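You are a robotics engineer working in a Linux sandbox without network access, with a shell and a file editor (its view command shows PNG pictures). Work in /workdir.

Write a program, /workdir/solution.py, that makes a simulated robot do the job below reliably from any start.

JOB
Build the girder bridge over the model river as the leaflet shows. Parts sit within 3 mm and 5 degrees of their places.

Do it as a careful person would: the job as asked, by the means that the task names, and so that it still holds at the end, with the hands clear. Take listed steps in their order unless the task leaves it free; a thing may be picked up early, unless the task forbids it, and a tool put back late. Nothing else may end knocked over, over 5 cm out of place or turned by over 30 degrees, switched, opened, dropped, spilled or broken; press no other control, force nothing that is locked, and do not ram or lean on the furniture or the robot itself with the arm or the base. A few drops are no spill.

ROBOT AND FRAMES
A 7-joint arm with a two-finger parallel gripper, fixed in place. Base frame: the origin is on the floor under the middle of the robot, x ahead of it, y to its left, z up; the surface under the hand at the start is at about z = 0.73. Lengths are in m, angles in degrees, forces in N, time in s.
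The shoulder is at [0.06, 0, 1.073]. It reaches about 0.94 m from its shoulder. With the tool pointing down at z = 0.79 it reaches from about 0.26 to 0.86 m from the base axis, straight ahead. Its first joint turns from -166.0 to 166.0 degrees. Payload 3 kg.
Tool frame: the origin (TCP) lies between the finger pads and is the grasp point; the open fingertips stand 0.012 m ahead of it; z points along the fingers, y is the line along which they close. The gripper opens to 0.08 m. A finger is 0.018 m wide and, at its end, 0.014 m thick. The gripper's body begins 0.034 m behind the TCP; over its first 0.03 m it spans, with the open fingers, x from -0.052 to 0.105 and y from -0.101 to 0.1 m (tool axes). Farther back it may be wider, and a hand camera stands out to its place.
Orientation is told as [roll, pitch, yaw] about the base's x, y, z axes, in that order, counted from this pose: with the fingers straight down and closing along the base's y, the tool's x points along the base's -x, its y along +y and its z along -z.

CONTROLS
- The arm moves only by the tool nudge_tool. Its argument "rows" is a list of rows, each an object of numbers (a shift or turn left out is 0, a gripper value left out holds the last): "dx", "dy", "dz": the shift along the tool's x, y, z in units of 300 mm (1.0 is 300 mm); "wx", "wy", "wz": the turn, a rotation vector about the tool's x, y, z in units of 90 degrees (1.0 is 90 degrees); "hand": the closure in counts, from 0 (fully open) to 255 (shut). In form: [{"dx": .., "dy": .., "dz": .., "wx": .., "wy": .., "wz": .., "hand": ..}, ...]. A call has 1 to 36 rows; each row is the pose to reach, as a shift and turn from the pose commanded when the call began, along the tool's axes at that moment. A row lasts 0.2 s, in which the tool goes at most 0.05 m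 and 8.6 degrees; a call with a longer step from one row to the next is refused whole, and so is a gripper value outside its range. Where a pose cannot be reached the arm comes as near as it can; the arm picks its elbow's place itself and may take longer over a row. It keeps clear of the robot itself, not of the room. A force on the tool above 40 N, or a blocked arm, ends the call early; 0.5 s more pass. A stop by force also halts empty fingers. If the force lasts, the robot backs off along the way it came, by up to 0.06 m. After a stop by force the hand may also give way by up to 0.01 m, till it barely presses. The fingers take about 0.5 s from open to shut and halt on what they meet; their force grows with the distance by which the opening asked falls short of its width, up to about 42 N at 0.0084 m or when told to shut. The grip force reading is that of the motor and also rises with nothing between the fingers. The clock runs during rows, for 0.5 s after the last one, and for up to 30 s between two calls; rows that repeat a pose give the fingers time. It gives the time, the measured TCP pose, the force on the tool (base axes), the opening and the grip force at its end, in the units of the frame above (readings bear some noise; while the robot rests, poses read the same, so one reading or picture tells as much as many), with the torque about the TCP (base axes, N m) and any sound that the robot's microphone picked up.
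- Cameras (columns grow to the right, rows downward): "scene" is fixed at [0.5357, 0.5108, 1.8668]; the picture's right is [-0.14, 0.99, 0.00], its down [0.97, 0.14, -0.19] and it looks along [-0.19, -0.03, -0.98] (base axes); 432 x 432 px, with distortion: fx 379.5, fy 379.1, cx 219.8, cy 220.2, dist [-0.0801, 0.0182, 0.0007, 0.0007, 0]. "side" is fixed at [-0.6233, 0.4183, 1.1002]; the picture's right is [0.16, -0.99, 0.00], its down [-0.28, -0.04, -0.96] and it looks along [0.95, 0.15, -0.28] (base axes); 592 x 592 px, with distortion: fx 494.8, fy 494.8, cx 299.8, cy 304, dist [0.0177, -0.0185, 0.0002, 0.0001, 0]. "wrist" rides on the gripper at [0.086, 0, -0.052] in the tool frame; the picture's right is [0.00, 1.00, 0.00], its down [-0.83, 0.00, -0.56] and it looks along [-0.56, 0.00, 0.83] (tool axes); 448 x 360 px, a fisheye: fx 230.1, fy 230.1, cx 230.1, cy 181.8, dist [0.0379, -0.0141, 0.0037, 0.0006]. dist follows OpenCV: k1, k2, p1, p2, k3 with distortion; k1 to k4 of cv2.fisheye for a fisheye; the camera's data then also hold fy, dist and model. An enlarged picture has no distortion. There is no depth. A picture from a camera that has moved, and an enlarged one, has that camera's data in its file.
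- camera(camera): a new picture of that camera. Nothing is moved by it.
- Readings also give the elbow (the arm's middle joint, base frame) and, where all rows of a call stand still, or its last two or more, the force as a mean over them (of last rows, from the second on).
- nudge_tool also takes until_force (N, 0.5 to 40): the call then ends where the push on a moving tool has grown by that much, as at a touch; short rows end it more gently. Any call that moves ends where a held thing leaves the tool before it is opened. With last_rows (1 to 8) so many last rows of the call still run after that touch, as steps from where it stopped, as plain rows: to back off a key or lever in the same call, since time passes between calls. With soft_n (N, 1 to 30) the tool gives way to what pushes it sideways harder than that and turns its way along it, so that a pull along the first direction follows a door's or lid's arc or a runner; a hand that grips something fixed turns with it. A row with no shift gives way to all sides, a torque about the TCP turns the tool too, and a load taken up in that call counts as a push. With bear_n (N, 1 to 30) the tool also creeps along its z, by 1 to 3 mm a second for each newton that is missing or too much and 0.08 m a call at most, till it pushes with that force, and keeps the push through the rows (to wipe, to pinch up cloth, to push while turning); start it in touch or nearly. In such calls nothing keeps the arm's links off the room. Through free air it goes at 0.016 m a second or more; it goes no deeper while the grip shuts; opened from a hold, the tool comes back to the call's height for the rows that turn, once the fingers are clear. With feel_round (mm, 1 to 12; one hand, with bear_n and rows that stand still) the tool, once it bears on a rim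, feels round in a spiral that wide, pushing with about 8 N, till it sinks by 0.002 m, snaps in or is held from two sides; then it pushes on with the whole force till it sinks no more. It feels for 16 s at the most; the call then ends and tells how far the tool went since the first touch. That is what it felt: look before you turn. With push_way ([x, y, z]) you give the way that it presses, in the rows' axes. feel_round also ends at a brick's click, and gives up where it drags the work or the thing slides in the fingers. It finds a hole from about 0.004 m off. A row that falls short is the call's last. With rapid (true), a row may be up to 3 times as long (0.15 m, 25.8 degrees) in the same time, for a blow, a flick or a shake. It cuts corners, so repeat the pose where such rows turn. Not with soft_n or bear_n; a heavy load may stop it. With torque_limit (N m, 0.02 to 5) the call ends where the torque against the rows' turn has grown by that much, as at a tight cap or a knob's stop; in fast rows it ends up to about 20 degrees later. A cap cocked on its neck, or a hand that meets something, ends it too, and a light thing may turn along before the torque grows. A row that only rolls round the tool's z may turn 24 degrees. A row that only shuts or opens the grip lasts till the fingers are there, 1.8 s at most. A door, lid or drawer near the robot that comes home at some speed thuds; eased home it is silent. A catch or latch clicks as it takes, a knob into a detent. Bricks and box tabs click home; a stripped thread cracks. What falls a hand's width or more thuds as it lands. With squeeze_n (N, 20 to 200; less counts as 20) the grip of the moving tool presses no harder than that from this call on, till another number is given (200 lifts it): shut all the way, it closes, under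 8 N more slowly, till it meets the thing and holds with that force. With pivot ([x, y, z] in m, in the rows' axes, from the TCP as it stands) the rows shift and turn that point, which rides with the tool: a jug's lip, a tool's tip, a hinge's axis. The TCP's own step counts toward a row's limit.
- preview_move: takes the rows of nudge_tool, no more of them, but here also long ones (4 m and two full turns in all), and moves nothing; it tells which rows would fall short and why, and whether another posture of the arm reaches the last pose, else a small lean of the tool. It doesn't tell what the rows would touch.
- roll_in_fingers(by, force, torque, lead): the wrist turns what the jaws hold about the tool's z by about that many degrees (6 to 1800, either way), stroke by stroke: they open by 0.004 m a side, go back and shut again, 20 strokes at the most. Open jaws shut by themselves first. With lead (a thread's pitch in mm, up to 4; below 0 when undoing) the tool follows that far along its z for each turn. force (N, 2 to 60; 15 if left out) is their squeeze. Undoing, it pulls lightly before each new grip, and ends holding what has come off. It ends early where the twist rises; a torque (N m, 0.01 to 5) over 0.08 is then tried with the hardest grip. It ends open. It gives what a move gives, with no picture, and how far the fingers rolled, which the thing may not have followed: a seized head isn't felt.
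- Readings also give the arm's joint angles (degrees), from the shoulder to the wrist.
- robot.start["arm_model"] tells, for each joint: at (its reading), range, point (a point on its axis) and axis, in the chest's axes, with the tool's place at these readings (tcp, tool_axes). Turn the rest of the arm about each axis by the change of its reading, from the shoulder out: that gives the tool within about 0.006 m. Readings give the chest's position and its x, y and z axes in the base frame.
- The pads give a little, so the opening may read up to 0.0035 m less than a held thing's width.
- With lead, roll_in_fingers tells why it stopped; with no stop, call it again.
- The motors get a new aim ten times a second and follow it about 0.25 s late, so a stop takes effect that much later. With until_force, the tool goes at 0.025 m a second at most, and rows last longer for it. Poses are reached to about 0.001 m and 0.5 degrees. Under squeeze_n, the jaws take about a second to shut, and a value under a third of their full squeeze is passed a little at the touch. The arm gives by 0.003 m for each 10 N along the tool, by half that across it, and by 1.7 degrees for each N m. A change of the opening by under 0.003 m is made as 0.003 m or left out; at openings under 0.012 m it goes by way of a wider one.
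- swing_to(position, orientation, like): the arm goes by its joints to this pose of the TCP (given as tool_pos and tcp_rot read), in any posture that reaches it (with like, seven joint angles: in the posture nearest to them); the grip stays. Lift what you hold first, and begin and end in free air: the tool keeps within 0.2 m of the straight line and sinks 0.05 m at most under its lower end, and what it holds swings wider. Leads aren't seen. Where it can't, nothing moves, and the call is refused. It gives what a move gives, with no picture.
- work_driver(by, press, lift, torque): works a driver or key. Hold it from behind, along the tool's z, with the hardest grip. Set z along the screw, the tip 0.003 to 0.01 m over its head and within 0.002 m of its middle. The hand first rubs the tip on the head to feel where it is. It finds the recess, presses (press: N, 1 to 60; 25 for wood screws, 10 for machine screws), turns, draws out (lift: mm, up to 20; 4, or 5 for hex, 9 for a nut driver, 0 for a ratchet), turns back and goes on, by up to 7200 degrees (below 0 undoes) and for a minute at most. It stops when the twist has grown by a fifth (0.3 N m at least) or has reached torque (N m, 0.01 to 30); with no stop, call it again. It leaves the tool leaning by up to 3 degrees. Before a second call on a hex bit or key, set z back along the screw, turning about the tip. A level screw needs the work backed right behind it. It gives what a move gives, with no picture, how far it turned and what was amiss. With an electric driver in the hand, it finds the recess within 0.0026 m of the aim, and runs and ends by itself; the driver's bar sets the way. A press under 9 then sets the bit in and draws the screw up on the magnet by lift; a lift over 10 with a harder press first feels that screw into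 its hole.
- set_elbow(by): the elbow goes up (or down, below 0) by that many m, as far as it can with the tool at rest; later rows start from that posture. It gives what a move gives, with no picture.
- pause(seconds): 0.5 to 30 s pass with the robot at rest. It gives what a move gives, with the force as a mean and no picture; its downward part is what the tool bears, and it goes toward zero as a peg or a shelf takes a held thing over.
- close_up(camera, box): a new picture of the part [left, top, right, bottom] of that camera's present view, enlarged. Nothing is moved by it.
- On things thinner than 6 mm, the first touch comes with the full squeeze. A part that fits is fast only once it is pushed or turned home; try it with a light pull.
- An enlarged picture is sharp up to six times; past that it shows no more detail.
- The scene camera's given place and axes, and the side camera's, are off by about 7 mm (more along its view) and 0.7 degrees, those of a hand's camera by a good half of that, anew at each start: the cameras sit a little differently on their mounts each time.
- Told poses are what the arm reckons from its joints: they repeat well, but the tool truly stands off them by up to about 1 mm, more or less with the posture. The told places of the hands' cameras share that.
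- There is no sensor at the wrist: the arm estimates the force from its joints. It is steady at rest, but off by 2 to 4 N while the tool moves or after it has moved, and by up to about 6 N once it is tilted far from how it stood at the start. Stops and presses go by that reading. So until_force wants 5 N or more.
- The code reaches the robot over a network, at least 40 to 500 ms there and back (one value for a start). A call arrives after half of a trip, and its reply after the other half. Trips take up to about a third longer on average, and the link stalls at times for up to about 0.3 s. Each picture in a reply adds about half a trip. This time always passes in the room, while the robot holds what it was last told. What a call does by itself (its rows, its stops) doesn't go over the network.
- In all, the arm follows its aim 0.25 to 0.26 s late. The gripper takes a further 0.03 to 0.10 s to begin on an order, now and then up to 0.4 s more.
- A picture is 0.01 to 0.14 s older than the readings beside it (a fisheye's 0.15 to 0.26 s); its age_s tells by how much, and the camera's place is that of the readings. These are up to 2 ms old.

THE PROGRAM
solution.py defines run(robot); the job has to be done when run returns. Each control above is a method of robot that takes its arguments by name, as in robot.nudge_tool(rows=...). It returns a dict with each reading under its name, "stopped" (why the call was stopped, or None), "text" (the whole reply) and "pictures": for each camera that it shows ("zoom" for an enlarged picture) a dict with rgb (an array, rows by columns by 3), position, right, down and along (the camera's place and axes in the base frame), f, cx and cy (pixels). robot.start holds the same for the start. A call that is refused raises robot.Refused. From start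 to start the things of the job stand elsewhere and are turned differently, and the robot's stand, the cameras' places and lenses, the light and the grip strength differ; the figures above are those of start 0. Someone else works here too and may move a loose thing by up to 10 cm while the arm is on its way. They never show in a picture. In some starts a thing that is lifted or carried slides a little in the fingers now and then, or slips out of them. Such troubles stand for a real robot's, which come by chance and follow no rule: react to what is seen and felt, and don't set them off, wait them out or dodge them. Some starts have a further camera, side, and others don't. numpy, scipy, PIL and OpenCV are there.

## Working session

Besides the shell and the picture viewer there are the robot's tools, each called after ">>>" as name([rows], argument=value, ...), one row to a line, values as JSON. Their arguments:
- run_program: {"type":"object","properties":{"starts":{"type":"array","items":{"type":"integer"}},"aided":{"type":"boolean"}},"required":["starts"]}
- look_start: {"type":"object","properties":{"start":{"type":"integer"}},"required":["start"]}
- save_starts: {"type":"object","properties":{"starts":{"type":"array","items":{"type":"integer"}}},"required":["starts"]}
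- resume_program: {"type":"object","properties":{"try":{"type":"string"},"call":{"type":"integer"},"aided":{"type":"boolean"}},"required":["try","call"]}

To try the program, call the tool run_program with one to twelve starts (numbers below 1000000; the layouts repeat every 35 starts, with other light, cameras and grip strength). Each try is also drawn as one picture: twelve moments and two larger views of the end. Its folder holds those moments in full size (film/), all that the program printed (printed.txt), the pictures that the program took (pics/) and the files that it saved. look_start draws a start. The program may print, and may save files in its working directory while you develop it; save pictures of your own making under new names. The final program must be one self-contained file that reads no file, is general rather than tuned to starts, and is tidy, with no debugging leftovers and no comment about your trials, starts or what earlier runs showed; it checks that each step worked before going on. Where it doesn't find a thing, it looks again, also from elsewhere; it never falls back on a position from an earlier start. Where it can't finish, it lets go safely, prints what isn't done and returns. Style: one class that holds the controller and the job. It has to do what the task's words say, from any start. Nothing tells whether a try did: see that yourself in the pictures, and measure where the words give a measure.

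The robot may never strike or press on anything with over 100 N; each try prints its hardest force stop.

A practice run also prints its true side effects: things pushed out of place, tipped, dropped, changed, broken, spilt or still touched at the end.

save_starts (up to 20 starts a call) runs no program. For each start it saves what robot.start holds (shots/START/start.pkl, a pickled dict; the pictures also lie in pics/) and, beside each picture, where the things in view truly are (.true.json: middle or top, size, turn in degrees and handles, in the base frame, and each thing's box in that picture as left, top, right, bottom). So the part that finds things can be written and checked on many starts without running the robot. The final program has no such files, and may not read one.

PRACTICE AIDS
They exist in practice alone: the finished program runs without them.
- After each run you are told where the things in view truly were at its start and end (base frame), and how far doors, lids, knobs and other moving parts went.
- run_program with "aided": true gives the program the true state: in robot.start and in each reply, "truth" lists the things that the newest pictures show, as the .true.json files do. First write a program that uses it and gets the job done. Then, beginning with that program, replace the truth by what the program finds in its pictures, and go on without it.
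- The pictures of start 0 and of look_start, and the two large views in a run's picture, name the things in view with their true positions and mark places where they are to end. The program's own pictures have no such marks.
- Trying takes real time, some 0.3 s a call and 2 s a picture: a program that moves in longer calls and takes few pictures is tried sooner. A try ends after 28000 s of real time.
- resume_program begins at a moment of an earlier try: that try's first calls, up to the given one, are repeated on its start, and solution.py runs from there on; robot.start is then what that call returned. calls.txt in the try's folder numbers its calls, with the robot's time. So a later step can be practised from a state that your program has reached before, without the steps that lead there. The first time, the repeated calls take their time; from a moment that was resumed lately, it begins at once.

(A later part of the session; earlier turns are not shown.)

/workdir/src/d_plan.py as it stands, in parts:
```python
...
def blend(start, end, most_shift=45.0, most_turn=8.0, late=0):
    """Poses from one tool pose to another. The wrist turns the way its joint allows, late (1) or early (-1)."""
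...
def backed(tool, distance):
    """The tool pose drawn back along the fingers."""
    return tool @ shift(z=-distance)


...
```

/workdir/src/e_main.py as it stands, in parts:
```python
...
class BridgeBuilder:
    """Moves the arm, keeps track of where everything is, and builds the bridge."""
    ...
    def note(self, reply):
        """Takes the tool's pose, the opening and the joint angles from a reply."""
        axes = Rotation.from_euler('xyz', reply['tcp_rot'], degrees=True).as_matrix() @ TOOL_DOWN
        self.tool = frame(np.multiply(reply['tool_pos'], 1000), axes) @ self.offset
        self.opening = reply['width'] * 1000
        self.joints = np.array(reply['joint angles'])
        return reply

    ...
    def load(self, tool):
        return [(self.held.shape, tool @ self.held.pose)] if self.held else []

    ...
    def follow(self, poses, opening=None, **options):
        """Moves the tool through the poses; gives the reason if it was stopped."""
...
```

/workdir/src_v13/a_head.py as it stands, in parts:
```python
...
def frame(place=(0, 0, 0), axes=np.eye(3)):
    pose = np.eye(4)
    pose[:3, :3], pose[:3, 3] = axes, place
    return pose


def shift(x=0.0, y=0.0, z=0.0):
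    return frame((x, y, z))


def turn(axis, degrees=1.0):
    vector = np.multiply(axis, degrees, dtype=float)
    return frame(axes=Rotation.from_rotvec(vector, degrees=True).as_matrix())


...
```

```bash
cd /workdir && sed -n 470,640p src/e_main.py
```

```text
        misfit = self.misfit(step, views)
        if 1 < misfit < 2.5:
            tools = [self.base @ step.place @ half @ frame(Z * step.shape.high, TOOL_DOWN) for half in HALF_TURNS]
            views = self.look_closely(min(tools, key=lambda tool: strain(tool) + gap(tool, self.tool)[1] / 90))
            self.check_base(views)
            misfit = self.misfit(step, views)
        return misfit

    def inspect(self, views):
        """Checks the base and the parts that nothing covers; those that don't sit right are to be built in again."""
        if not self.check_base(views):
            self.base = self.find_base(self.overlook(self.base[:3, 3], 600))
            self.check_base(views)
        uppermost = max(self.built, key=lambda step: step.place[2, 3], default=None)
        for step in self.built:
            if (step.shape is uppermost.shape or step.shape is TRACK) and self.judge(step, views) > 1:
                self.built = without(self.built, step)
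        self.pending = [step for step in STEPS if all(step is not done for done in self.built)]
        if self.pending and self.judge(self.pending[0], views) < 1:
            self.built.append(self.pending.pop(0))

    # ------------------------------------------------------------ planning

    def plans(self, part, goals, options, extras=0):
        """Grasps, out of these options, that take a part from where it lies to one of the goals; the best first."""
        if not goals or not options:
            return []
        around, elsewhere = self.obstacles(), self.obstacles(part)
        grasp_costs, widths, poses = options
        picks, drops = part.pose @ poses, np.array(goals)[:, None] @ poses
        turning = abs(twist_of(picks) - twist_of(self.tool)) + abs(twist_of(picks) - twist_of(drops))
        tried = sum(abs(tools - tool)[..., :3, :].dot([40, 40, 40, 1]).sum(-1) < radius
                    for tools in (picks, drops) for tool, radius in self.dead_ends)
        at_pick, at_drop = (np.maximum(strain(tools), strain(backed(tools, 55))) for tools in (picks, drops))
        costs = grasp_costs + 3 * tried + at_pick + at_drop + turning / 600 + np.reshape(extras, (-1, 1))
        slack, play = (shift(z=0.4), 0) if part.shape is TRACK else (shift(), 6)

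        @cache
        def fingers_room(k):
            between_jaws = picks[k, None, :3, 3], picks[k, None, :3, :3], np.array([[PAD_HALF, widths[k] / 2, 10]])
            if clearance(between_jaws, elsewhere)[0] < -1:
                return -np.inf, None
            return max((min(room(make_hand(opening), [picks[k], backed(picks[k], 30)], around), 0) - loss
                        - risk(picks[k], opening, elsewhere), opening)
                       for opening, loss in ((widths[k] + 14, 0), (widths[k] + 7, 0.3)) if opening <= 80)

        plans, limit, tries = [], 25 + np.min(extras) / 2, 0
        for index in np.argsort(costs, axis=None):
            goal, k = divmod(index, len(poses))
            if costs[goal, k] > limit or tries > 800:
                break
            spare, opening = fingers_room(k)
            if spare > -4:
                drop, tries = slack @ drops[goal, k], tries + 1
                tight = min(room(make_hand(widths[k] + play), [drop, backed(drop, 30)], elsewhere), 0)
                if tight > -3:
                    plans.append(Record(cost=costs[goal, k] - spare - tight, part=part, goal=goals[goal], step=None,
                                        rough=False, grasp=poses[k], width=widths[k], opening=opening))
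                    limit = min(limit, plans[-1].cost + 0.7)
        return sorted(plans, key=lambda plan: plan.cost)

    def berths(self, part, attitudes):
        """Free places, on or between the boards, for a part with one of these rolls and pitches; the best first."""
        shape, obstacles = part.shape, self.obstacles(part)
        if shape.name in HOLDERS and attitudes == [(0, 0)]:
            poses = [holder @ half for holder in self.holders(shape) for half in HALF_TURNS]
            return [pose for pose in poses if all(gap(pose, other.pose)[0] > 20 for other in self.loose)]
        post = make_solid([block(25, 25, (3, 100))])
        spots = [board @ shift(x, y, 8) for board in self.boards for x in (-70, 0, 70) for y in (-100, -50, 0)]
        spots.sort(key=lambda spot: gap(spot, part.pose)[0] / 20 + np.linalg.norm(spot[:3, 3] - SHOULDER) / 10
                   - clearance(boxes_of([(post, spot)]), obstacles, 80).min())
        if len(self.boards) == 2:
            spots.insert(0, frame(np.mean([apply(board, -115 * Y) for board in self.boards], axis=0)))
        rests = [resting(shape, *attitude, 0.4) for attitude in attitudes]
        poses = (spot @ turn(Z, angle) @ rest for spot in spots for angle in range(0, 360, 30) for rest in rests)

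        def exposure(pose):
            # A long, thin part that stands on its end may topple, and should then come to lie on a board, within reach.
            if not lengthy(shape) or abs(pose[2, 0]) < 0.9:
                return 0
            toppled = apply(pose, shape.middle + np.outer((140, -140), Y if slender(shape) else Z))
            off_centre = np.min([abs(apply(inv(board), toppled))[:, :2].max(1) for board in self.boards], axis=0)
            return np.ceil(max(*off_centre - 165, *np.linalg.norm(toppled - SHOULDER, axis=1) - 800, 0) / 30)

        free = [pose for pose in poses if clearance(boxes_of([(shape, shift(z=12) @ pose)]), obstacles).min() > 11]
        return sorted(free, key=exposure)

    def plans_by_berth(self, part, goals, roll):
        """Grasps that put a part down where it can be taken to a goal: upright, or on its end if it has fallen."""
        stopovers = self.berths(part, [(0, 0)])[:12] if roll and lengthy(part.shape) else []
        goals, detours = goals + stopovers, [0] * len(goals) + [4] * len(stopovers)
        berths = self.berths(part, [(0, 90), (0, -90)] if roll else [(0, 0)])
        lying, options, upright, plans = part.pose, grasps(part.shape, roll), grasps(part.shape, 0), []
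        for first in range(0, len(berths), 48):
            some, onward = berths[first:first + 48], []
            if not self.plans(part, some, options):
                continue
            for part.pose in some:
                onward.append(min((plan.cost for plan in self.plans(part, goals, upright, detours)), default=100))
            part.pose = lying
            plans += self.plans(part, some, options, np.add(onward, 3))
            if any(plan.cost < 23 + first / 48 for plan in plans):
                break
        return plans

    def plans_to_clear(self, part):
        """Grasps that merely take a part, as it lies, to a free place: any one, so that a second try differs."""
        roll, plans = roll_of(part.pose), []
        berths = self.berths(part, [(roll, 0)])[:36]
        extras = 10 + self.chance.random(len(berths))
        for angle in range(int(round(roll / 15)) * 15 - 30, int(round(roll / 15)) * 15 + 31, 15):
            plans += self.plans(part, berths, grasps(part.shape, angle), extras + abs(angle - roll) / 15)
            slant = (angle + 90) % 180 - 90
            if slender(part.shape) and 0 < abs(slant) <= 60:
                options = grasps(part.shape, angle - slant, slant)
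                plans += self.plans(part, berths, options, extras + (abs(angle - roll) + abs(slant)) / 15)
        for plan in plans:
            plan.rough = True
        return plans

    def transfers(self, part, step):
        """Plans for the next transfer of a part on its way into the bridge, or out of the way; the best first."""
        if part.shape is not step.shape:
            return sorted(self.plans_to_clear(part), key=lambda plan: plan.cost)
        goals = [self.base @ step.place @ half for half in HALF_TURNS]
        roll = 0 if abs(part.pose[2, 0]) > 0.9 else square_roll_of(part.pose)
        plans = [] if roll else self.plans(part, goals, grasps(part.shape, 0))
        for plan in plans:
            plan.step = step
        if all(plan.cost > 8 for plan in plans):
            plans += self.plans_by_berth(part, goals, roll)
        if all(plan.cost > 18 for plan in plans) and (not plans or settled(part.shape, part.pose) is None):
            plans += self.plans_to_clear(part)
        return sorted(plans, key=lambda plan: plan.cost + 8 * plan.rough)

    def plan_for(self, part, step):
        """The best transfer of a part that the arm can make, or None."""
        for _ in range(6):
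            plans = self.transfers(part, step)
            for plan in plans[:4]:
                pick, drop = part.pose @ plan.grasp, plan.goal @ plan.grasp
                way = [backed(pick, 55), pick, raised(pick, 100), raised(drop, 50), drop, backed(drop, 55)]
                if self.reachable(way):
                    return plan
                self.dead_ends.append((drop if self.reachable(way[:3]) else pick, 45))
            if not plans:
                break
        return None

    def ways_out(self, part):
        """Level shifts that a part is free to make on the table; first those that leave it easiest to grip."""
        shape, around, middle = part.shape, self.obstacles(part), apply(part.pose, part.shape.middle)
        corners = np.vstack([apply(pose, fixture.vertices[0]) for fixture, pose in self.fixtures()])
        known_table = cv2.convexHull(np.float32([*corners, middle])[:, :2].copy())
        costs, widths, grips = grasps(shape, square_roll_of(part.pose))
        hand, good, ways = make_hand(widths.max() + 10), np.argsort(costs)[:80], []
        for angle in range(0, 360, 15):
            eases = []
            for way in np.outer(range(15, 136, 15), turn(Z, angle)[:3, 0]):
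                pose = frame(way + 2 * Z) @ part.pose
                if (clearance(boxes_of([(shape, pose)]), around).min() < -1
                        or cv2.pointPolygonTest(known_table, (middle + way)[:2].tolist(), True) < -15):
                    break
                tools = pose @ grips[good]
                eases.append((np.minimum(rooms(hand, tools, around), 0) - costs[good] - strain(tools)).max())
                if len(eases) > 1:
                    ways.append((len(eases) / 4 - sum(eases[-2:]) + self.chance.random(), way))
        return [way for _, way in sorted(ways, key=lambda option: option[0])]

    def stroke_for(self, part):
        """The first and the last tool pose of a stroke that draws a low part into the open, or None."""
```

```bash
cd /workdir && sed -n 90p runs/054_start2027/log.txt; grep -n "^7[0-3]\b" runs/054_start2027/calls.txt | cut -c1-600; sed -n 68,76p runs/054_start2027/calls.txt | cut -c1-500; ls runs/054_start2027/pics | head -40; python - <<'E'
import pickle
L=pickle.load(open('runs/054_start2027/log.pkl','rb'))
print(type(L), len(L))
E
cat dev/mk.sh
```

```text
[  424]   #71 nudge 16 ['bear_', 'push_'] t=550.2 [545.8 407.7 752.5] [0.3, 0.3, 139.6] e [-9.5 11.9 0.4 -0.6 0.1 0.2] F [-2 -1 0] w 0.0 q [45 13 105 -17 33 -88] stopped in row 15: the force on the tool passed its limit at 40 N (the
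70:70 116.4 s nudge_tool
71:71 117.7 s nudge_tool
72:72 119.0 s nudge_tool
73:73 120.6 s nudge_tool
68 114.6 s nudge_tool
69 114.7 s close_up
70 116.4 s nudge_tool
71 117.7 s nudge_tool
72 119.0 s nudge_tool
73 120.6 s nudge_tool
74 120.7 s close_up
75 120.9 s preview_move
76 123.1 s nudge_tool
340_zoom.json
340_zoom.png
343_zoom.json
343_zoom.png
346_zoom.json
346_zoom.png
349_zoom.json
349_zoom.png
352_zoom.json
352_zoom.png
357_zoom.json
357_zoom.png
360_zoom.json
360_zoom.png
366_zoom.json
366_zoom.png
367_zoom.json
367_zoom.png
369_zoom.json
369_zoom.png
370_zoom.json
370_zoom.png
374_zoom.json
374_zoom.png
377_zoom.json
377_zoom.png
380_zoom.json
380_zoom.png
385_zoom.json
385_zoom.png
388_zoom.json
388_zoom.png
392_zoom.json
392_zoom.png
395_zoom.json
395_zoom.png
400_zoom.json
400_zoom.png
403_zoom.json
403_zoom.png
<class 'tuple'> 2
#!/bin/bash
# mk.sh [final|extra-file]
cd /workdir
if [ "$1" = final ]; then cat src/*.py > solution.py; else cat src/*.py dev/footer.py $1 > solution.py; fi
python -m py_compile solution.py && wc -l solution.py
```

```bash
cd /workdir && python - <<'E'
import pickle
L=pickle.load(open('runs/054_start2027/log.pkl','rb'))
for x in L:
    print(type(x), len(x) if hasattr(x,'__len__') else '')
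E
cat dev/footer.py | head -90; sed -n 60,80p runs/054_start2027/log.txt | cut -c1-260;  sed -n 98,128p runs/054_start2027/log.txt | cut -c1-260
```

```text
<class 'list'> 62
<class 'list'> 0


# ======== development logging ========
import pickle as _pk, time as _tm, sys as _sys, traceback as _tb
np.set_printoptions(suppress=True, linewidth=200, formatter={'float': lambda v: f'{v:.1f}'.replace('-0.0', '0.0').removesuffix('.0')})
_LOG = open('log.txt', 'w', buffering=1); _PICS = []; _FITS = []; _T0 = _tm.time()
def _say(*a): print(f'[{_tm.time()-_T0:5.0f}]', *a, file=_LOG)
_mv = make_view
def make_view(picture, *a):
    v = _mv(picture, *a); v.id = len(_PICS) - 1; return v
def _ps(p):
    e = Rotation.from_matrix(p[:3, :3]).as_euler('xyz', degrees=True); return f'{p[:3,3].round(1)}{e.round(1)}'
class _Proxy:
    def __init__(s, r): s._r = r; s.start = r.start; s.Refused = r.Refused; s.n = 0; s.b = None
    def __getattr__(s, name):
        f = getattr(s._r, name)
        def call(**kw):
            r = f(**kw); s.n += 1
            if name == 'close_up':
                b = s.b
                _PICS.append(dict(pic=dict(r['pictures']['zoom'], rgb=cv2.imencode('.png', r['pictures']['zoom']['rgb'])[1]), call=s.n, truth=r.get('truth'), tool=camera_of(r['pictures']['zoom']) @ inv(b.camera_on_hand), width=b.opening, mount=b.mount.copy(), where=_sys._getframe(2).f_code.co_name, t=_tm.time()-_T0))
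                _say(f'  #{s.n} pic {len(_PICS)-1} creep', step_of(inv(b.tool) @ _PICS[-1]['tool']) if kw['camera'] == 'wrist' else '')
            elif name == 'preview_move':
                if r.get('would fall short'): _say(f'  #{s.n} preview', r['text'][:300].replace('\n', ' '))
            else:
                M = frame(np.multiply(r['tool_pos'], 1000), Rotation.from_euler('xyz', r['tcp_rot'], degrees=True).as_matrix() @ TOOL_DOWN)
                if 'rows' not in kw: s.C = M
                else: s.C = s.C @ pose_of(np.array([kw['rows'][-1].get(k, 0) for k in ('dx', 'dy', 'dz', 'wx', 'wy', 'wz')]) * ([300] * 3 + [90] * 3))
                e = step_of(inv(s.C) @ M)
                if r['stopped']: s.C = M
                _say(f"  #{s.n} {name[:5]} {len(kw.get('rows', []))} {[k[:5] for k in kw if k != 'rows']} t={r['t']}", M[:3, 3].round(1), r['tcp_rot'], 'e', e.round(1), 'F', np.round(r['wrist_force']), 'w', round(r['width'] * 1000, 1), 'q', np.round(r['joint angles'][1:]), (r['stopped'] or '')[:70])
            return r
        return call
def _state(b):
    return dict(base=None if b.base is None else b.base.copy(), boards=[p.copy() for p in b.boards], loose=[(p.shape.name, p.pose.copy()) for p in b.loose], built=[(s.shape.name, s.place) for s in b.built],
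                held=b.held and (b.held.shape.name, b.held.pose.copy()), tool=b.tool.copy(), mount=b.mount.copy(), room=[(getattr(s, 'name', 'wall'), p) for s, p in b.room_things[1:]])
_fit = fit
def fit(shape, pose, views, *a, **k):
    r = _fit(shape, pose, views, *a, **k)
    _FITS.append((views[-1].id, shape.name, r.pose, r.match, r.count, r.support, pose)); return r
_BEST = [None]; _bf = best_fit; _fh = fit_held
def fit_held(shape, hold, tool, views, *a):
    r = _fh(shape, hold, tool, views, *a); _BEST[0] = (0, shape.name, r.pose, r.match, r.count, r.support, tool @ hold); return r
def best_fit(shape, starts, *a, **k):
    r = _bf(shape, starts, *a, **k); _BEST[0] = (0, shape.name, r.pose, r.match, r.count, r.merit, starts[0]); _BEST.append(_BEST[0]); return r
def _wrap(name):
    f = getattr(BridgeBuilder, name)
    def g(b, *a, **k):
        before = [(p.shape.name, p.pose) for p in b.loose]; n = len(_FITS); held = b.held and b.held.pose.copy(); base = None if b.base is None else b.base.copy()
        if name in ('search', 'set_down', 'recover', 'rescan', 'untangle', 'draw_out'): _say('==', name, len(b.built))
        del _BEST[1:]
        if name == 'advance': _say('== complete', b.pending[0].shape.name, len(b.built))
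        try:
            r = f(b, *a, **k)
        except Exception as e:
            if not getattr(e, 'seen', 0): e.seen = 1; _say('!!', name, e, [round(float(x[3]), 2) for x in _FITS[n:]][:8])
            raise
        finally:
            if _PICS and name in ('locate', 'check_base', 'check_hold', 'misfit', 'survey_board', 'calibrate', 'take_stock'): _PICS[-1]['state'] = _state(b)
        F = _FITS[n:]
        if name == 'advance': _FITS.clear()
        pass; best = _BEST[0] if F else None
        if name == 'check_hold': _say('  hold', step_of(b.held.pose @ inv(held)), f'm={best[3]:.2f}/{best[5]:.2f} n={best[4]}')
        if name == 'check_base': _say('  base', step_of(inv(base) @ b.base), f'm={max(x[3] for x in F):.2f}')
        if name in ('locate', 'misfit') and best:
            for best in _BEST[1:]: _say(' ', name, best[1], round(float(r), 2), step_of(inv(best[6]) @ best[2]), _ps(best[2]), f'm={best[3]:.2f}/{best[5]:.2f} n={best[4]}')
        if name == 'plan_for' and r: _say('  plan', f'{r.cost:.2f}', 'grasp', _ps(r.grasp), 'open', r.opening, 'direct' if r.step else 'clear' if r.rough else 'berth')
        if name == 'calibrate': _say('  mount', step_of(b.mount), _ps(b.base), f'm={F[-1][3]:.2f}')
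        if name in ('survey', 'rescan'):
            for p in b.loose:
                if name == 'survey' or not any(n == p.shape.name and gap(q, p.pose)[0] < 4 for n, q in before): _say('  loose', p.shape.name, _ps(p.pose), round(getattr(p, 'score', 0), 2))
            if name == 'rescan':
                for t in _PICS[-1]['truth'] or []:
                    key = t['name'].split()[-1]
                    if key in ('pier', 'cap', 'girder', 'beam', 'railing', 'deck') and not any(np.linalg.norm(apply(q, s.middle) - np.multiply(t['centre'], 1000)) < 5 for s, q in b.things()): _say('  ?? UNKNOWN', key, t['centre'], t['yaw'], t['tilt'])
            for s, p in (b.room_things[1:] + [(BOARD, p) for p in b.boards]) * (name == 'survey'): _say('  fixed', getattr(s, 'name', 'wall'), _ps(p))
        return r
    setattr(BridgeBuilder, name, g)
for _n in ('untangle', 'advance', 'search', 'rescan', 'set_down', 'recover', 'check_hold', 'check_base', 'locate', 'misfit', 'plan_for', 'calibrate', 'survey', 'survey_board', 'take_stock', 'approach', 'draw_out', 'pick', 'build_in', 'go'): _wrap(_n)
def run(robot):
    p = _Proxy(robot); b = p.b = BridgeBuilder(p); p.C = b.tool.copy()
    try:
        _DEV(b) if '_DEV' in globals() else b.run()
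    except Exception:
        _say(_tb.format_exc()); print(_tb.format_exc()[-200:])
    finally:
        _pk.dump((_PICS, []), open('log.pkl', 'wb')); _say('end')
_rec = BridgeBuilder.recover; _NREC = {}
def _recover(b, **k):
    n = len(b.built); _NREC[n] = _NREC.get(n, 0) + 1
[  377]   #49 pic 15 creep [-0.3 -0.4 0.1 -0.1 0 0]
[  378]   #51 nudge 8 [] t=504.8 [417.5 514.5 990.5] [0.0, 20.8, 55.2] e [-1.2 -0.4 -0.5 0.1 0 0] F [-2 -3 2] w 80.0 q [32 9 84 -4 86 3] 
[  379]   #52 pic 16 creep [0.4 0 -0.3 0.1 -0.1 0]
[  381]   base [-0.2 -0.5 0.5 0 0 0.1] m=0.56
[  381]   misfit track 0.39 [-0.5 0.1 -1 0.2 0.1 0.1] [381.8 463 828.9][0.3 0.1 54.1] m=0.77/0.36 n=1326
[  382]   misfit railing 0.35 [0.3 0.1 0.9 0.6 0.2 -0.1] [418.7 437.2 831.7][0.7 0.2 53.8] m=0.49/0.14 n=1108
[  382]   misfit railing inf [-17.1 1.8 -0.7 5.8 -1.5 -0.2] [334.3 477.1 830.2][5.9 -1.5 53.7] m=0.18/-0.01 n=928
[  383] == complete railing 12
[  388] !! advance there is no way to grip the railing []
[  388] == recover 12
[  392]   #53 nudge 2 [] t=515.5 [417.5 514.5 990.6] [0.0, 20.7, 55.2] e [-1.2 -0.4 -0.5 0.1 -0.1 0] F [-2 -3 2] w 80.0 q [31 9 84 -4 86 3] 
[  393]   #54 nudge 1 [] t=516.3 [417.5 514.5 990.6] [0.0, 20.7, 55.2] e [-1.2 -0.4 -0.5 0.1 -0.1 0] F [-2 -3 2] w 80.0 q [31 9 84 -4 86 3] 
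[  393] == rescan 12
[  394]   #56 nudge 10 [] t=519.0 [466 352.2 994.7] [-0.1, -0.6, 41.1] e [-1.3 -0.3 -0.4 0.1 0.2 -0.1] F [-1 -1 -1] w 80.0 q [3 4 127 0 49 0] 
[  395]   #57 pic 17 creep [-0.2 0.3 0.2 0 0 0]
[  396]   #59 nudge 8 [] t=521.6 [542.7 419.2 990.8] [0.1, 20.7, 41.2] e [-0.8 0.1 -0.9 0 -0.2 -0.2] F [-2 -2 0] w 80.0 q [34 2 79 -1 88 0] 
[  396]   #60 pic 18 creep [0 -0.3 -0.1 0.1 0 0]
[  398]   #62 nudge 10 [] t=524.6 [359.3 429.8 994.3] [-0.1, -0.8, 55.2] e [-0.5 -0.6 -0.4 0 -0.1 -0.2] F [-1 -1 0] w 80.0 q [1 9 130 0 48 0] 
[  398]   #63 pic 19 creep [0 0.1 0.1 -0.1 0 0]
[  399]   #65 nudge 8 [] t=527.2 [417.9 514.5 990.5] [0.0, 20.9, 55.3] e [-0.8 0 -1 0 -0.2 -0.3] F [-2 -4 0] w 80.0 q [32 9 83 -4 86 2] 
[  400]   #66 pic 20 creep [0 -0.1 -0.4 0 0 0]
[  433]   #81 pic 23 creep [0.1 -0.5 0.2 -0.2 0.1 0]
[  434]   #83 nudge 8 [] t=566.3 [417.8 513.8 990.4] [0.0, 21.4, 55.2] e [1.5 0.4 -0.8 0 -0.1 0] F [-1 -1 0] w 80.0 q [32 10 83 -4 87 3] 
[  435]   #84 pic 24 creep [0.2 0.3 -0.2 0 0 -0.1]
[  437]   base [0.1 0.1 0.1 0 0 0] m=0.56
[  438]   misfit track 0.41 [-0.5 0.2 -1 0.3 -0.1 0.1] [381.7 463.3 828.8][0.4 -0.2 54.1] m=0.76/0.35 n=1333
[  438]   misfit railing 0.36 [0.3 0 0.9 0.6 -0.2 -0.1] [418.7 437.3 831.7][0.7 -0.2 53.9] m=0.49/0.14 n=1108
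[  439]   misfit railing inf [-17.5 2.1 0 6.6 -1.9 -0.2] [333.7 477.1 830.9][6.7 -1.9 53.6] m=0.17/-0.01 n=927
[  443]   loose railing [566.4 366.2 743.2][92.3 -0.1 -142.8] 0.66
[  443] == complete railing 12
[  479]   plan 22.05 grasp [42 13.5 24][90 0 40] open 42.0 berth
[  481]   #87 nudge 13 [] t=599.3 [573.4 346.7 838.7] [25.4, 27.7, 36.1] e [0.2 0.4 -0.9 0 -0.4 -0.3] F [-1 -1 -2] w 42.1 q [48 5 81 18 82 -9] 
[  482]   #88 pic 25 creep [-0.1 0.2 -0.2 0.1 0 0.1]
[  483]   #89 nudge 9 [] t=602.0 [544.7 383.5 820.7] [-3.3, 40.2, 35.3] e [0.8 0.2 -1.2 0.3 -0.3 0] F [-1 -3 1] w 42.1 q [59 0 62 -1 99 2] 
[  483]   #90 pic 26 creep [0 -0.4 -0.1 0 0 -0.1]
[  484]   locate railing 1.0 [-0.7 -2.2 0.8 -2.4 0 -0.2] [566.6 367.2 741][89.9 0.1 -142.7] m=0.65/0.30 n=1340
[  485]   #91 nudge 2 [] t=603.7 [541.9 377.6 787.5] [0.2, 40.2, 37.2] e [0.2 -0.2 -0.4 0 -0.2 0] F [-1 -1 0] w 42.1 q [61 0 64 0 95 1] 
[  486]   #92 nudge 5 ['until'] t=606.1 [518.1 360.4 753.8] [-0.1, 39.9, 37.3] e [0.6 0.3 0.1 0.1 -0.3 0] F [1 0 1] w 42.1 q [58 0 75 0 87 1] 
[  487]   #93 nudge 2 ['squee'] t=607.3 [518.2 360.5 754] [-0.1, 39.9, 37.3] e [0.6 0.3 -0.1 0.1 -0.3 0] F [0 -1 1] w 26.9 q [58 0 75 0 87 1] 
[  488]   #94 nudge 4 [] t=608.8 [519.2 361.3 775.6] [-0.1, 39.9, 37.3] e [-0.6 0.3 -0.6 0.1 -0.3 0] F [0 -2 -1] w 26.9 q [56 0 76 0 88 1] 
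[  488] == set_down 12
[  493]   #95 nudge 24 [] t=614.3 [516.6 348 947.8] [23.5, -44.2, -172.0] e [-1 -0.8 -0.2 0 0.2 0.3] F [-1 -1 -1] w 26.5 q [51 31 66 -18 118 -148] 
[  494]   #96 nudge 5 [] t=616.0 [537.9 299.2 945] [0.1, -50.1, -140.1] e [-0.6 0.1 0.2 -0.1 0.2 0.1] F [-2 0 1] w 26.5 q [51 35 69 -22 118 -173] 
[  495]   #97 pic 27 creep [0 0.6 0 -0.1 -0.3 0]
[  498]   hold [0.2 -0.2 -0.6 0.1 0.4 0.1] m=0.45/0.07 n=607
[  505]   #98 nudge 14 ['until'] t=624.8 [536.4 300.7 814.7] [0.1, -50.2, -140.1] e [-0.4 -0.3 0.1 -0.1 0.3 0.1] F [-1 -1 1] w 26.5 q [61 30 70 -25 107 -172] 
[  505]   #99 pic 28 creep [0 0.3 -0.7 0 0.1 0]
[  506]   hold [-0.8 0 0.3 0.2 -0.6 -0.1] m=0.61/0.12 n=606
[  508]   #100 nudge 2 ['until'] t=627.1 [537.6 300.2 802.5] [0.0, -49.6, -140.0] e [-0.2 0.2 -0.7 0.1 0.4 0] F [0 -3 -1] w 26.5 q [62 30 70 -25 105 -173] 
[  509]   #101 nudge 2 ['until'] t=628.4 [536.5 300 796.7] [0.0, -49.8, -140.0] e [-3.8 0.1 -3.6 0.3 0.3 -0.1] F [0 -3 1] w 26.5 q [62 30 70 -25 105 -173] stopped in row 2: the force on the tool changed by as much as was aske
[  510]   #102 nudge 2 [] t=629.6 [536.6 300 796.7] [0.0, -49.8, -140.0] e [0 0.1 -0.1 0 0 0] F [0 -3 1] w 45.6 q [62 30 70 -25 105 -173] 
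[  511]   #103 nudge 5 [] t=631.2 [568.7 327.7 831.8] [0.0, -49.8, -139.9] e [0.7 -0.5 -0.2 -0.1 0 -0.1] F [-2 -3 0] w 45.6 q [70 28 48 -26 117 -176] 
```

```bash
cd /workdir && cat src/d_plan.py
```

```text
# ---------------------------------------------------------------- the hand and its room

TOOL_DOWN = np.diag([-1.0, 1.0, -1.0])
CAMERA = np.array([86.0, 0.0, -52.0])
FINGERTIP, PAD_HALF = 12.0, 9.0
UPPER_ARM, FOREARM, LONGEST = 326.6, 392.8, 710.0


@cache
def make_hand(opening, with_camera=True):
    """The hand in the tool's frame, with the clearance that each of its blocks should keep."""
    inner = opening / 2
    fingers = mirrored(block(PAD_HALF, (inner, inner + 14), (-6.5, FINGERTIP)),
                       block(10.5, (inner + 1, inner + 20), (-15, -6.5)),
                       block(10.5, (inner + 3, inner + 27), (-34, -15)))
    body = [block(21, 101, (-100, -34)), block((-54, -21), 30, (-86, -48))]
    if with_camera:
        body += [block((76, 113), 13, (-88, -52)), block((21, 80), 13, (-105, -70)),
                 block(50, 100, (-150, -100)), block(62, 62, (-270, -150))]
    hand = make_solid(fingers + body)
    hand.margins = np.array([0.7] * 2 + [2.0] * 4 + [7.0] * len(body))
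    return hand


def boxes_of(things):
    """Centres, axes and half sizes of the blocks of (solid, pose) pairs."""
    return (np.vstack([apply(pose, (solid.lows + solid.highs) / 2) for solid, pose in things]),
            np.array([pose[:3, :3] for solid, pose in things for _ in solid.lows]),
            np.vstack([(solid.highs - solid.lows) / 2 for solid, _ in things]))


def clearance(boxes, obstacles, enough=40.0):
    """For each box, its distance from the nearest obstacle (at least); negative where they overlap."""
    offsets = np.einsum('bki,abk->abi', obstacles[1], boxes[0][:, None] - obstacles[0])
    rough = np.linalg.norm(np.maximum(abs(offsets) - obstacles[2], 0), axis=2)
    a, b = np.nonzero(rough - np.linalg.norm(boxes[2], axis=1)[:, None] < enough)
    axes = np.einsum('nki,nkj->nij', obstacles[1][b], boxes[1][a])
    own = np.broadcast_to(np.eye(3), axes.shape)
    other = axes.transpose(0, 2, 1)
    crossed = np.cross(own[:, :, None], other[:, None]).reshape(-1, 9, 3)
    ways = np.concatenate([own, other, unit(crossed + 1e-6)], axis=1)
    apart = (abs(ways @ offsets[a, b, :, None]) - abs(ways) @ obstacles[2][b, :, None]
             - abs(ways @ axes) @ boxes[2][a, :, None]).max((1, 2), initial=-np.inf)
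    nearest = np.full(len(boxes[0]), enough)
    np.minimum.at(nearest, a, apart)
    return nearest


def rooms(hand, tools, obstacles):
    """How much more than its margins the hand keeps from the obstacles at each of these poses."""
    spare = clearance(boxes_of([(hand, tool) for tool in tools]), obstacles)
    return (spare.reshape(len(tools), -1) - hand.margins).min(1)


def room(hand, tools, obstacles):
    return rooms(hand, tools, obstacles).min()


def risk(tool, opening, obstacles):
    """A cost, up to 1, for fingers that would be stopped if the things stood a little otherwise than is thought."""
    aside = [frame(x * unit(tool[:3, 0] * (1, 1, 0))) @ tool for x in (2.5, -2.5)]
    return np.clip(-room(make_hand(opening + 5), aside, obstacles) / 2, 0, 1)


def twist_of(tools):
    """The wrist's twist against the arm, for one tool pose or many."""
    axes = (tools[..., :3, :3] @ TOOL_DOWN).T
    yaw = heading((axes[0, 0] + axes[1, 1], axes[0, 1] - axes[1, 0]))
    return wrap(heading((tools[..., :3, 3] - SHOULDER).T) - yaw + 45).T - 45


def posture(tool):
    """Splits a tool pose into its place, the wrist's twist and the tool's lean, as seen from the shoulder."""
    bearing, twist = heading(tool[:3, 3] - SHOULDER), twist_of(tool)
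    lean = turn(Z, -bearing) @ tool @ frame(axes=TOOL_DOWN) @ turn(Z, twist)
    return np.r_[tool[:3, 3], twist, step_of(lean)[3:]]


def tool_at(values):
    """The inverse of posture()."""
    toward = frame(values[:3]) @ turn(Z, heading(values[:3] - SHOULDER))
    return toward @ turn(values[4:]) @ turn(Z, -values[3]) @ frame(axes=TOOL_DOWN)


def wrist_of(tools):
    """The places of the flange and of the wrist as seen from the shoulder, and the normal of the arm's plane."""
    flange = tools[..., :3, 3] - 207 * tools[..., :3, 2] - SHOULDER
    side = unit(np.cross(Z, flange))
    return flange, flange - 88 * unit(np.cross(tools[..., :3, 2], side)), side


def within_reach(tool):
    """The tool pose, drawn toward the shoulder if the arm would have to straighten for it."""
    wrist = wrist_of(tool)[1]
    return frame(unit(wrist * (1, 1, 0)) * min(LONGEST - np.linalg.norm(wrist), 0)) @ tool


def strain(tools):
    """A cost for nearing the limits of the arm, or for bending the wrist so far back that it may flip over."""
    way, (flange, wrist, side) = tools[..., :3, 2], wrist_of(tools)
    stretch, radius = np.linalg.norm(wrist, axis=-1), np.linalg.norm(flange[..., :2], axis=-1)
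    corner = np.arccos(np.minimum((stretch ** 2 + FOREARM ** 2 - UPPER_ARM ** 2) / (2 * stretch * FOREARM), 1))
    rise, ahead = np.arcsin(wrist[..., 2] / stretch) - corner - 0.1, np.cross(side, Z)
    slope = np.arctan2(way[..., 2], (way * ahead).sum(-1))
    sideways = np.arcsin(abs((way * side).sum(-1)))
    bend = np.degrees(rise - slope - 0.4 * sideways) - 6.3
    # A sideways lean swings the wrist's hinge round, which the last joint has to make up for.
    hinge = np.cross(np.cos(rise)[..., None] * ahead + np.sin(rise)[..., None] * Z, way)
    last_joint = heading(np.einsum('...i,...ij', hinge, tools[..., :3, [1, 0]]).T).T
    twist = twist_of(tools) + 45
    twist, winding = abs(twist), abs(twist + wrap(last_joint + 45 - twist)) * (bend > 5)
    costs = [(stretch - 685) / 12, (280 - radius) / 40, (twist - 110) / 25, (winding - 150) / 4, -bend / 5]
    beyond = (stretch > LONGEST) | (radius < 170) | (twist > 150) | (bend < -25) | (way[..., 2] > -0.45)
    return np.maximum(costs, 0).sum(0) + 100 * beyond


def tool_by_joints(model, joints):
    """The tool's pose at these joint angles."""
    pose = shift(z=SHOULDER[2])
    for point, axis, angle in zip(model['point'], model['axis'], np.subtract(joints, model['at'])):
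        pivot = frame(np.multiply(point, 1000))
        pose = pose @ pivot @ turn(axis, angle) @ inv(pivot)
    return pose @ frame(np.multiply(model['tcp'], 1000), Rotation.from_matrix(model['tool_axes']).as_matrix().T)


def blend(start, end, most_shift=45.0, most_turn=8.0, late=0):
    """Poses from one tool pose to another. The wrist turns the way its joint allows, late (1) or early (-1)."""
    first, last = posture(start), posture(end)
    count = 1
    while True:
        poses = [tool_at(first + (last - first) * np.repeat([share, share - late * share * (1 - share)], (3, 4)))
                 for share in np.linspace(0, 1, count + 1)]
        excess = np.max([np.divide(gap(a, b), (most_shift, most_turn)) for a, b in zip(poses, poses[1:])])
        if excess <= 1:
            return poses[1:]
        count = max(count + 1, int(count * excess))


def rows_of(start, poses):
    """The poses as rows for the arm, with turns that run on past a half turn."""
    rows, last = [], np.zeros(3)
    for pose in poses:
        place, vector = np.split(step_of(inv(start) @ pose), 2)
        last = min(vector, vector - 360 * unit(vector), key=lambda option: np.linalg.norm(option - last))
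        rows.append(dict(zip(('dx', 'dy', 'dz', 'wx', 'wy', 'wz'), np.r_[place / 300, last / 90].tolist())))
    return rows


def raised(tool, height):
    """The tool pose that much higher, with the pads staying in their planes."""
    way = Z - tool[2, 1] * tool[:3, 1]
    return frame(way * height / way[2]) @ tool


def backed(tool, distance):
    """The tool pose drawn back along the fingers."""
    return tool @ shift(z=-distance)


def slender(shape):
    return shape is GIRDER or shape is RAILING


def lengthy(shape):
    return slender(shape) or shape is TRACK


def roll_of(pose):
    """How far a part is rolled about its length from standing upright."""
    return heading(pose[2, [2, 1]])


def square_roll_of(pose):
    return 90 * round(roll_of(pose) / 90)


def grip_depths(shape, x, roll):
    """The flanks of a rolled part at this point of its length: their heights, and how far down the pads may go."""
    if shape is TRACK and roll % 180 == 0:
        # Over the girders there is room only for a shallow grip, and between the railings only for one by the rails.
        return [(-5, 9)] if roll else [(9, 8.3), (9, 5.4), (17.5, 4.6)]
    points = shape.vertices[(shape.lows[:, 0] < x + PAD_HALF) & (shape.highs[:, 0] > x - PAD_HALF)].reshape(-1, 3)
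    _, spans, heights = apply(turn(X, roll), points).T
    flanks = heights[spans < spans.min() + 0.6], heights[spans > spans.max() - 0.6]
    if roll % 90:
        return [(min(flank.max() for flank in flanks), 9)]
    both = np.concatenate(flanks)
    # A railing's top bar must not get behind the pads, where it may wedge.
    deepest = 18.5 if shape is RAILING and roll == 0 else 20
    return [(both.max(), min(np.ptp(both) - 1.5, deepest))]


def tip_depth(lean):
    """How far the fingertips reach below the TCP when the tool is pitched like this."""
    return FINGERTIP * lean[2, 2] + PAD_HALF * abs(lean[2, 0])


def pad_contact(points):
    """Where the pads meet a part, given its edge points in the tool's frame, and whether they meet it broadly."""
    between, near = (points[(abs(points[:, 0]) < PAD_HALF + play) & (points[:, 2] < FINGERTIP + play)]
                     for play in (-0.9, 2))
    if len(between) < 4:
        return 0, 0, False
    low, high = between[:, 1].min(), between[:, 1].max()
    patches = [np.ptp(between[abs(between[:, 1] - side) < 0.6], axis=0).max() for side in (low, high)]
    return low, high, min(patches) > 8 and np.ptp(near[:, 1]) < high - low + 1.1


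def presses(shape, pose):
    """Ways to set the closed fingertips on top of a lying part: their costs and tool poses."""
    points, options = apply(pose, shape.points), []
    for share, yaw, pitch in product((0, 0.3, -0.3, 0.6, -0.6), range(0, 360, 20), (0, 20, -20, 35)):
        spot = apply(pose, shape.skin.mean(0) + X * share * shape.high)
        spot[2] = points[np.argsort(np.linalg.norm((points - spot)[:, :2], axis=1))[:30], 2].max()
        lean = turn(Y, pitch)
        tool = frame(spot + Z * tip_depth(lean)) @ turn(Z, yaw) @ frame(axes=TOOL_DOWN) @ lean
        options.append((3 * abs(share) + abs(pitch) / 20, tool))
    return [np.array(column) for column in zip(*options)]


def grasps(shape, roll, slant=0):
    """Ways to grip a part that is rolled by this much: their costs, widths and tool poses in its frame.

    At a multiple of 90 degrees the pads lie on its faces; otherwise they pinch two of its edges.
    A plate that leans by a further 'slant' is pinched by its top, and rises as the jaws close.
    """
    closing, up = turn(X, roll)[1:3, :3]
    pitches = (0, 10, -10, 20, -20, *range(30, 61, 5), *range(-60, -29, 5))
    cants = range(-20, 21, 5) if shape is PIER and roll == 0 else range(-10, 11, 5)
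    if slender(shape) and roll % 180:
        # The jaws don't square a plate by its edges, and the camera has to face it to tell how it hangs.
        pitches, cants = [pitch for pitch in pitches if pitch >= 0], (0,)
    cants = [(cant, turn(X, cant)) for cant in ((0,) if roll % 90 or slant else cants)]
    slanted = turn(X, -slant)
    half, options = shape.high[0], []
    for way, offset in product((1, -1), [x for x in range(-98, 99, 14) if abs(x) <= half - PAD_HALF]):
        along = np.cross(way * closing, -up)
        axes = frame(axes=np.array([along, way * closing, -up]).T)
        holds = [(top, depth, short) for top, depth in grip_depths(shape, offset * along[0], roll)
                 for short in np.arange(0, min(depth - 2.9, 8), 2.5)]
        for pitch, (top, depth, short) in product(pitches, holds):
            lean = turn(Y, pitch)
            pose = frame(offset * along + up * (top - depth + short + tip_depth(lean))) @ axes @ lean
            low, high, sure = pad_contact(apply(inv(pose), shape.points))
            cost = (abs(offset) / 35 + max(pitch, -1.4 * pitch) / (2 * min(depth, 15)) + 6 * short / depth
                    + (9 if shape is TRACK else 4) * (not sure))
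            # The camera has to see the held part well, and of a plain railing also the face of its end.
            cost += max(35 + offset - half, 0) / 8
            eye = abs(apply(pose, CAMERA)) - shape.high
            if shape is RAILING and roll == 0:
                cost += max(27 - heading(eye[[2, 0]]), 0) / 3 + abs(pitch) / 20
            elif shape is GIRDER and roll == 0:
                cost += max(26 - eye[2], 0) / 4
            pivot = frame(up * (top - (depth - short) / 2))
            pose = pivot @ slanted @ inv(pivot) @ pose @ shift(y=(low + high) / 2)
            width = (high - low + (depth - short) * abs(slanted[1, 2])) / slanted[1, 1]
            options += [(cost + abs(cant) / 4, round(width, 1), pose @ tilt) for cant, tilt in cants]
    return [np.array(column) for column in zip(*[option for option in options if 3 < option[1] < 72])]
```

```bash
cd /workdir && cat dev/res2027.py | cut -c1-200 | head -40; python - <<'E'
import pickle, cv2, numpy as np
L=pickle.load(open('runs/054_start2027/log.pkl','rb'))[0]
ims=[]
for i in (17,18,21,22):
    im=cv2.imdecode(L[i]['pic']['rgb'],1)[:,:,::-1]
    ims.append(cv2.resize(im,(600,600)))
cv2.imwrite('/tmp/m.png',np.vstack([np.hstack(ims[:2]),np.hstack(ims[2:])]))
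for i in (18,22):
    print([ (t['name'],t['centre'],t['yaw'],t['tilt']) for t in L[i]['truth'] if 'rail' in t['name'] or 'board' in t['name']])
E
```

```text
import base64 as _b64
_ST, _START = _pk.loads(_b64.b64decode(b'gASV8BcAAAAAAAB9lCiMBGJhc2WUjBZudW1weS5fY29yZS5tdWx0aWFycmF5lIwMX3JlY29uc3RydWN0lJOUjAVudW1weZSMB25kYXJyYXmUk5RLAIWUQwFilIeUUpQoSwFLBEsEhpRoBYwFZHR5cGWUk5SMAmY
for _p in _START['pictures'].values(): _p['rgb'] = np.zeros(_p['rgb'], 'u1')
def run(robot):
    p = _Proxy(robot); p.start = _START; b = p.b = BridgeBuilder(p); b.note(robot.start); p.C = b.tool.copy(); st = _ST
    SH = {s.name: s for s in (BASE, PIER, CAP, GIRDER, BEAM, TRACK, RAILING, BOARD, LEAFLET)}; SH['wall'] = WALL
    b.base = st['base']; b.boards = st['boards']; b.mount = st['mount']; b.focus = b.tool
    b.loose = [Record(shape=SH[n], pose=q, score=.6, merit=.2) for n, q in st['loose']]
    b.built = [s for s in STEPS if any(n == s.shape.name and np.allclose(q, s.place) for n, q in st['built'])]
    b.pending = [s for s in STEPS if not any(s is t for t in b.built)]
    b.room_things += [(SH[n], q) for n, q in st['room']]
    b.survey = lambda: b.rescan(np.array([480, 400, 730]), 200)
    goal = len(b.built) + 99; adv = b.advance
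    def advance(**k):
        if len(b.built) >= goal: raise KeyError('dev: far enough')
        return adv(**k)
    b.advance = advance
    try: b.run()
    except Exception: _say(_tb.format_exc()); print(_tb.format_exc()[-100:])
    finally: _pk.dump((_PICS, []), open('log.pkl', 'wb')); _say('end')
[('bridge railing', [0.419, 0.437, 0.85], -126.0, 0), ('bridge railing', [0.478, 0.385, 0.738], -108.0, 94), ('bridge deck board', [0.608, 0.274, 0.743], -50.0, 0)]
[('bridge railing', [0.419, 0.437, 0.85], -126.0, 0), ('bridge railing', [0.556, 0.382, 0.741], -143.0, 93), ('bridge deck board', [0.61, 0.274, 0.743], -51.0, 0)]
```

View /tmp/m.png

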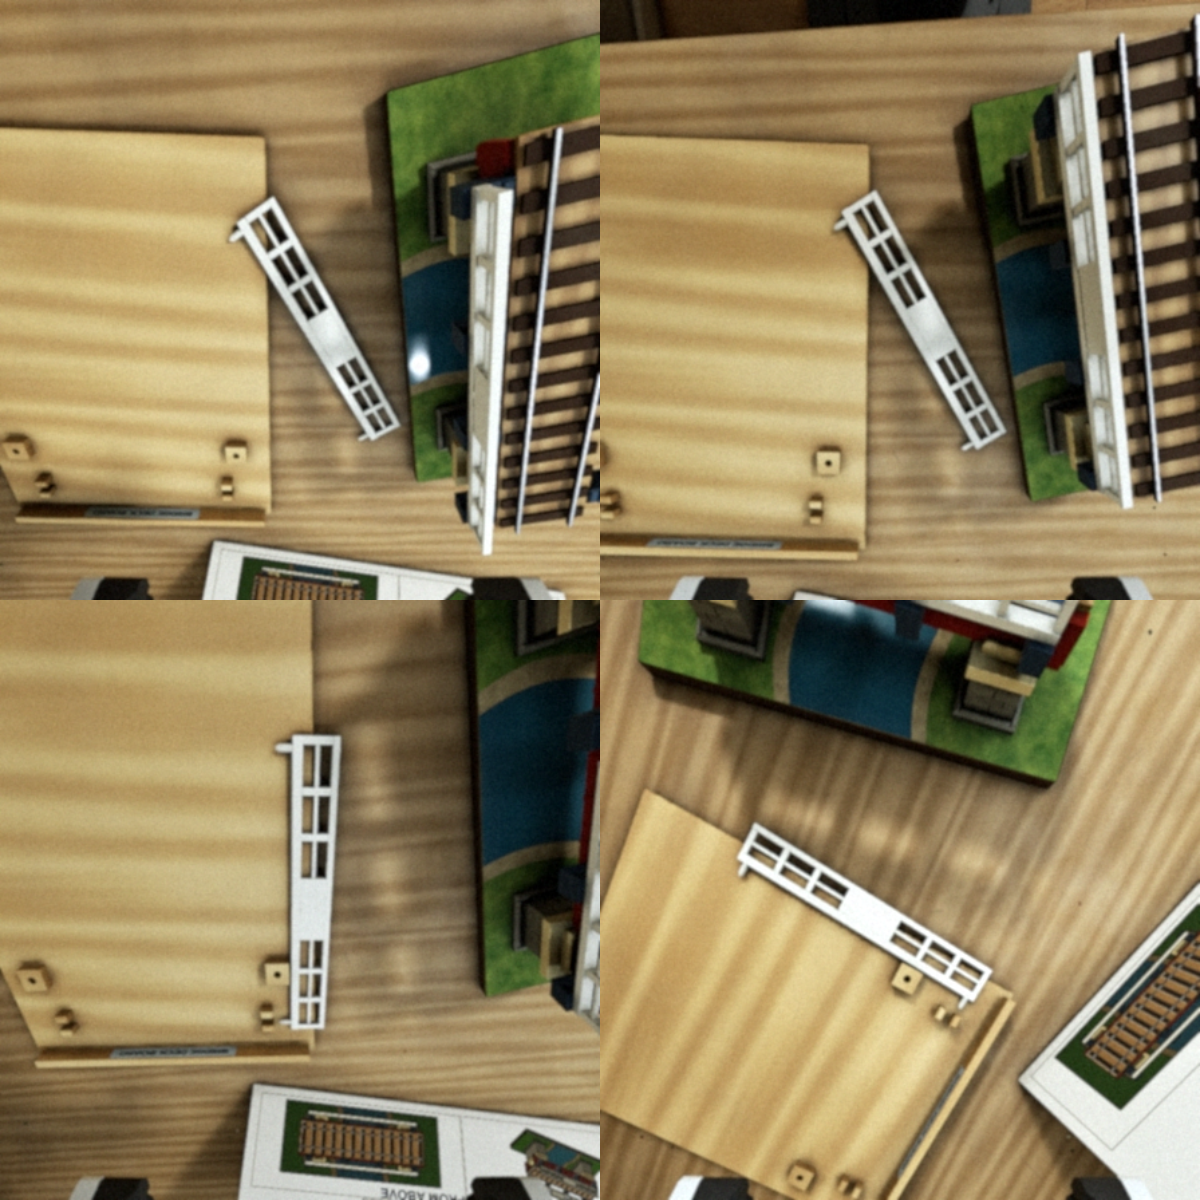

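```bash
cd /workdir && cat > dev/dragtest.py <<'E'

def run(robot):
    b = BridgeBuilder.__new__(BridgeBuilder); b.robot = robot; b.offset = np.eye(4); b.held = None
    b.note(robot.start); print(b.tool[:3, 3])
    goal = frame(90 * turn(Z, 15)[:3, 0]) @ b.tool
    try:
        print(b.follow(blend(b.tool, goal, 6), bear_n=8, push_way=(-b.tool[2, :3]).tolist(), until_force=15))
    except Exception as e:
        print('refused', e)
    print(b.tool[:3, 3], robot.pause(seconds=0.5)['wrist_force'])
    b.follow(blend(b.tool, backed(b.tool, 40), 14))
E
dev/mk.sh dev/dragtest.py
```

```text
1875 solution.py
```

>>> resume_program(try="054_start2027", call=371)

```text
start 2027: the program ran to its end; ended at 553 s after 3 calls; force stops 1, the hardest at 40 N; side effects: none; picture: runs/055_start2027/film.png
truly, at the start (base frame, m): river base middle [0.382, 0.464, 0.742], turned 54.0 degrees; stone pier middle [-0.019, 0.701, 0.764], turned -176.0 degrees; pier cap middle [0.076, 0.643, 0.746], turned -50.0 degrees; plate girder middle [0.258, 0.759, 0.757], turned -50.0 degrees; cross beam middle [0.145, 0.709, 0.748], turned 59.0 degrees; cross beam middle [0.218, 0.599, 0.748], turned 165.0 degrees; bridge railing middle [0.226, 0.732, 0.758], turned -50.0 degrees; stone pier middle [0.594, 0.135, 0.765], turned -50.0 degrees; pier cap middle [0.519, 0.164, 0.746], turned -81.0 degrees; plate girder middle [0.697, 0.347, 0.757], turned -50.0 degrees; cross beam middle [0.51, 0.237, 0.748], turned -50.0 degrees; cross beam middle [0.477, 0.277, 0.748], turned -50.0 degrees; bridge railing middle [0.664, 0.32, 0.758], turned -50.0 degrees; track deck middle [0.614, 0.279, 0.747], turned -50.0 degrees; bridge deck board middle [0.607, 0.273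, 0.743], turned -50.0 degrees
truly, at the end (base frame, m): river base middle [0.382, 0.464, 0.742], turned 54.0 degrees; stone pier middle [0.432, 0.533, 0.773], turned -126.0 degrees; pier cap middle [0.433, 0.532, 0.8], turned -126.0 degrees; plate girder middle [0.358, 0.482, 0.815], turned -126.0 degrees; cross beam middle [0.401, 0.49, 0.831], turned 54.0 degrees; cross beam middle [0.439, 0.541, 0.831], turned -126.0 degrees; bridge railing middle [0.419, 0.437, 0.85], turned -126.0 degrees; stone pier middle [0.331, 0.396, 0.773], turned 53.0 degrees; pier cap middle [0.332, 0.396, 0.8], turned 54.0 degrees; plate girder middle [0.407, 0.447, 0.815], turned -126.0 degrees; cross beam middle [0.364, 0.439, 0.831], turned 54.0 degrees; cross beam middle [0.326, 0.387, 0.831], turned 54.0 degrees; bridge railing middle [0.554, 0.383, 0.741], turned -141.0 degrees; track deck middle [0.382, 0.463, 0.838], turned -126.0 degrees; bridge deck board middle [0.609, 0.274, 0.743], turned -51.0 degrees; bridge leaflet middle [0.705, 0.68, 0.863], turned -61.0 degrees
[473.4 386.5 753]
stopped in row 15: the force on the tool passed its limit at 40 N (the readings are from after the stop); the commanded pose is now the measured one
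[544.4 407.2 753.4] [-2.8, -1.5, 0.3]
```

```bash
cd /workdir && cat > dev/dragtest.py <<'E'

def run(robot):
    b = BridgeBuilder.__new__(BridgeBuilder); b.robot = robot; b.offset = np.eye(4); b.held = None
    b.note(robot.start); print(b.tool[:3, 3], robot.start['wrist_force'])
    goal = frame(90 * turn(Z, 15)[:3, 0]) @ b.tool
    poses = [shift(z=-2) @ p for p in [b.tool] + blend(b.tool, goal, 6)]
    try:
        print(b.follow(poses, until_force=15))
    except Exception as e:
        print('refused', e)
    print(b.tool[:3, 3], robot.pause(seconds=0.5)['wrist_force'])
    b.follow(blend(b.tool, backed(b.tool, 40), 14))
E
dev/mk.sh dev/dragtest.py
```

```text
1876 solution.py
```

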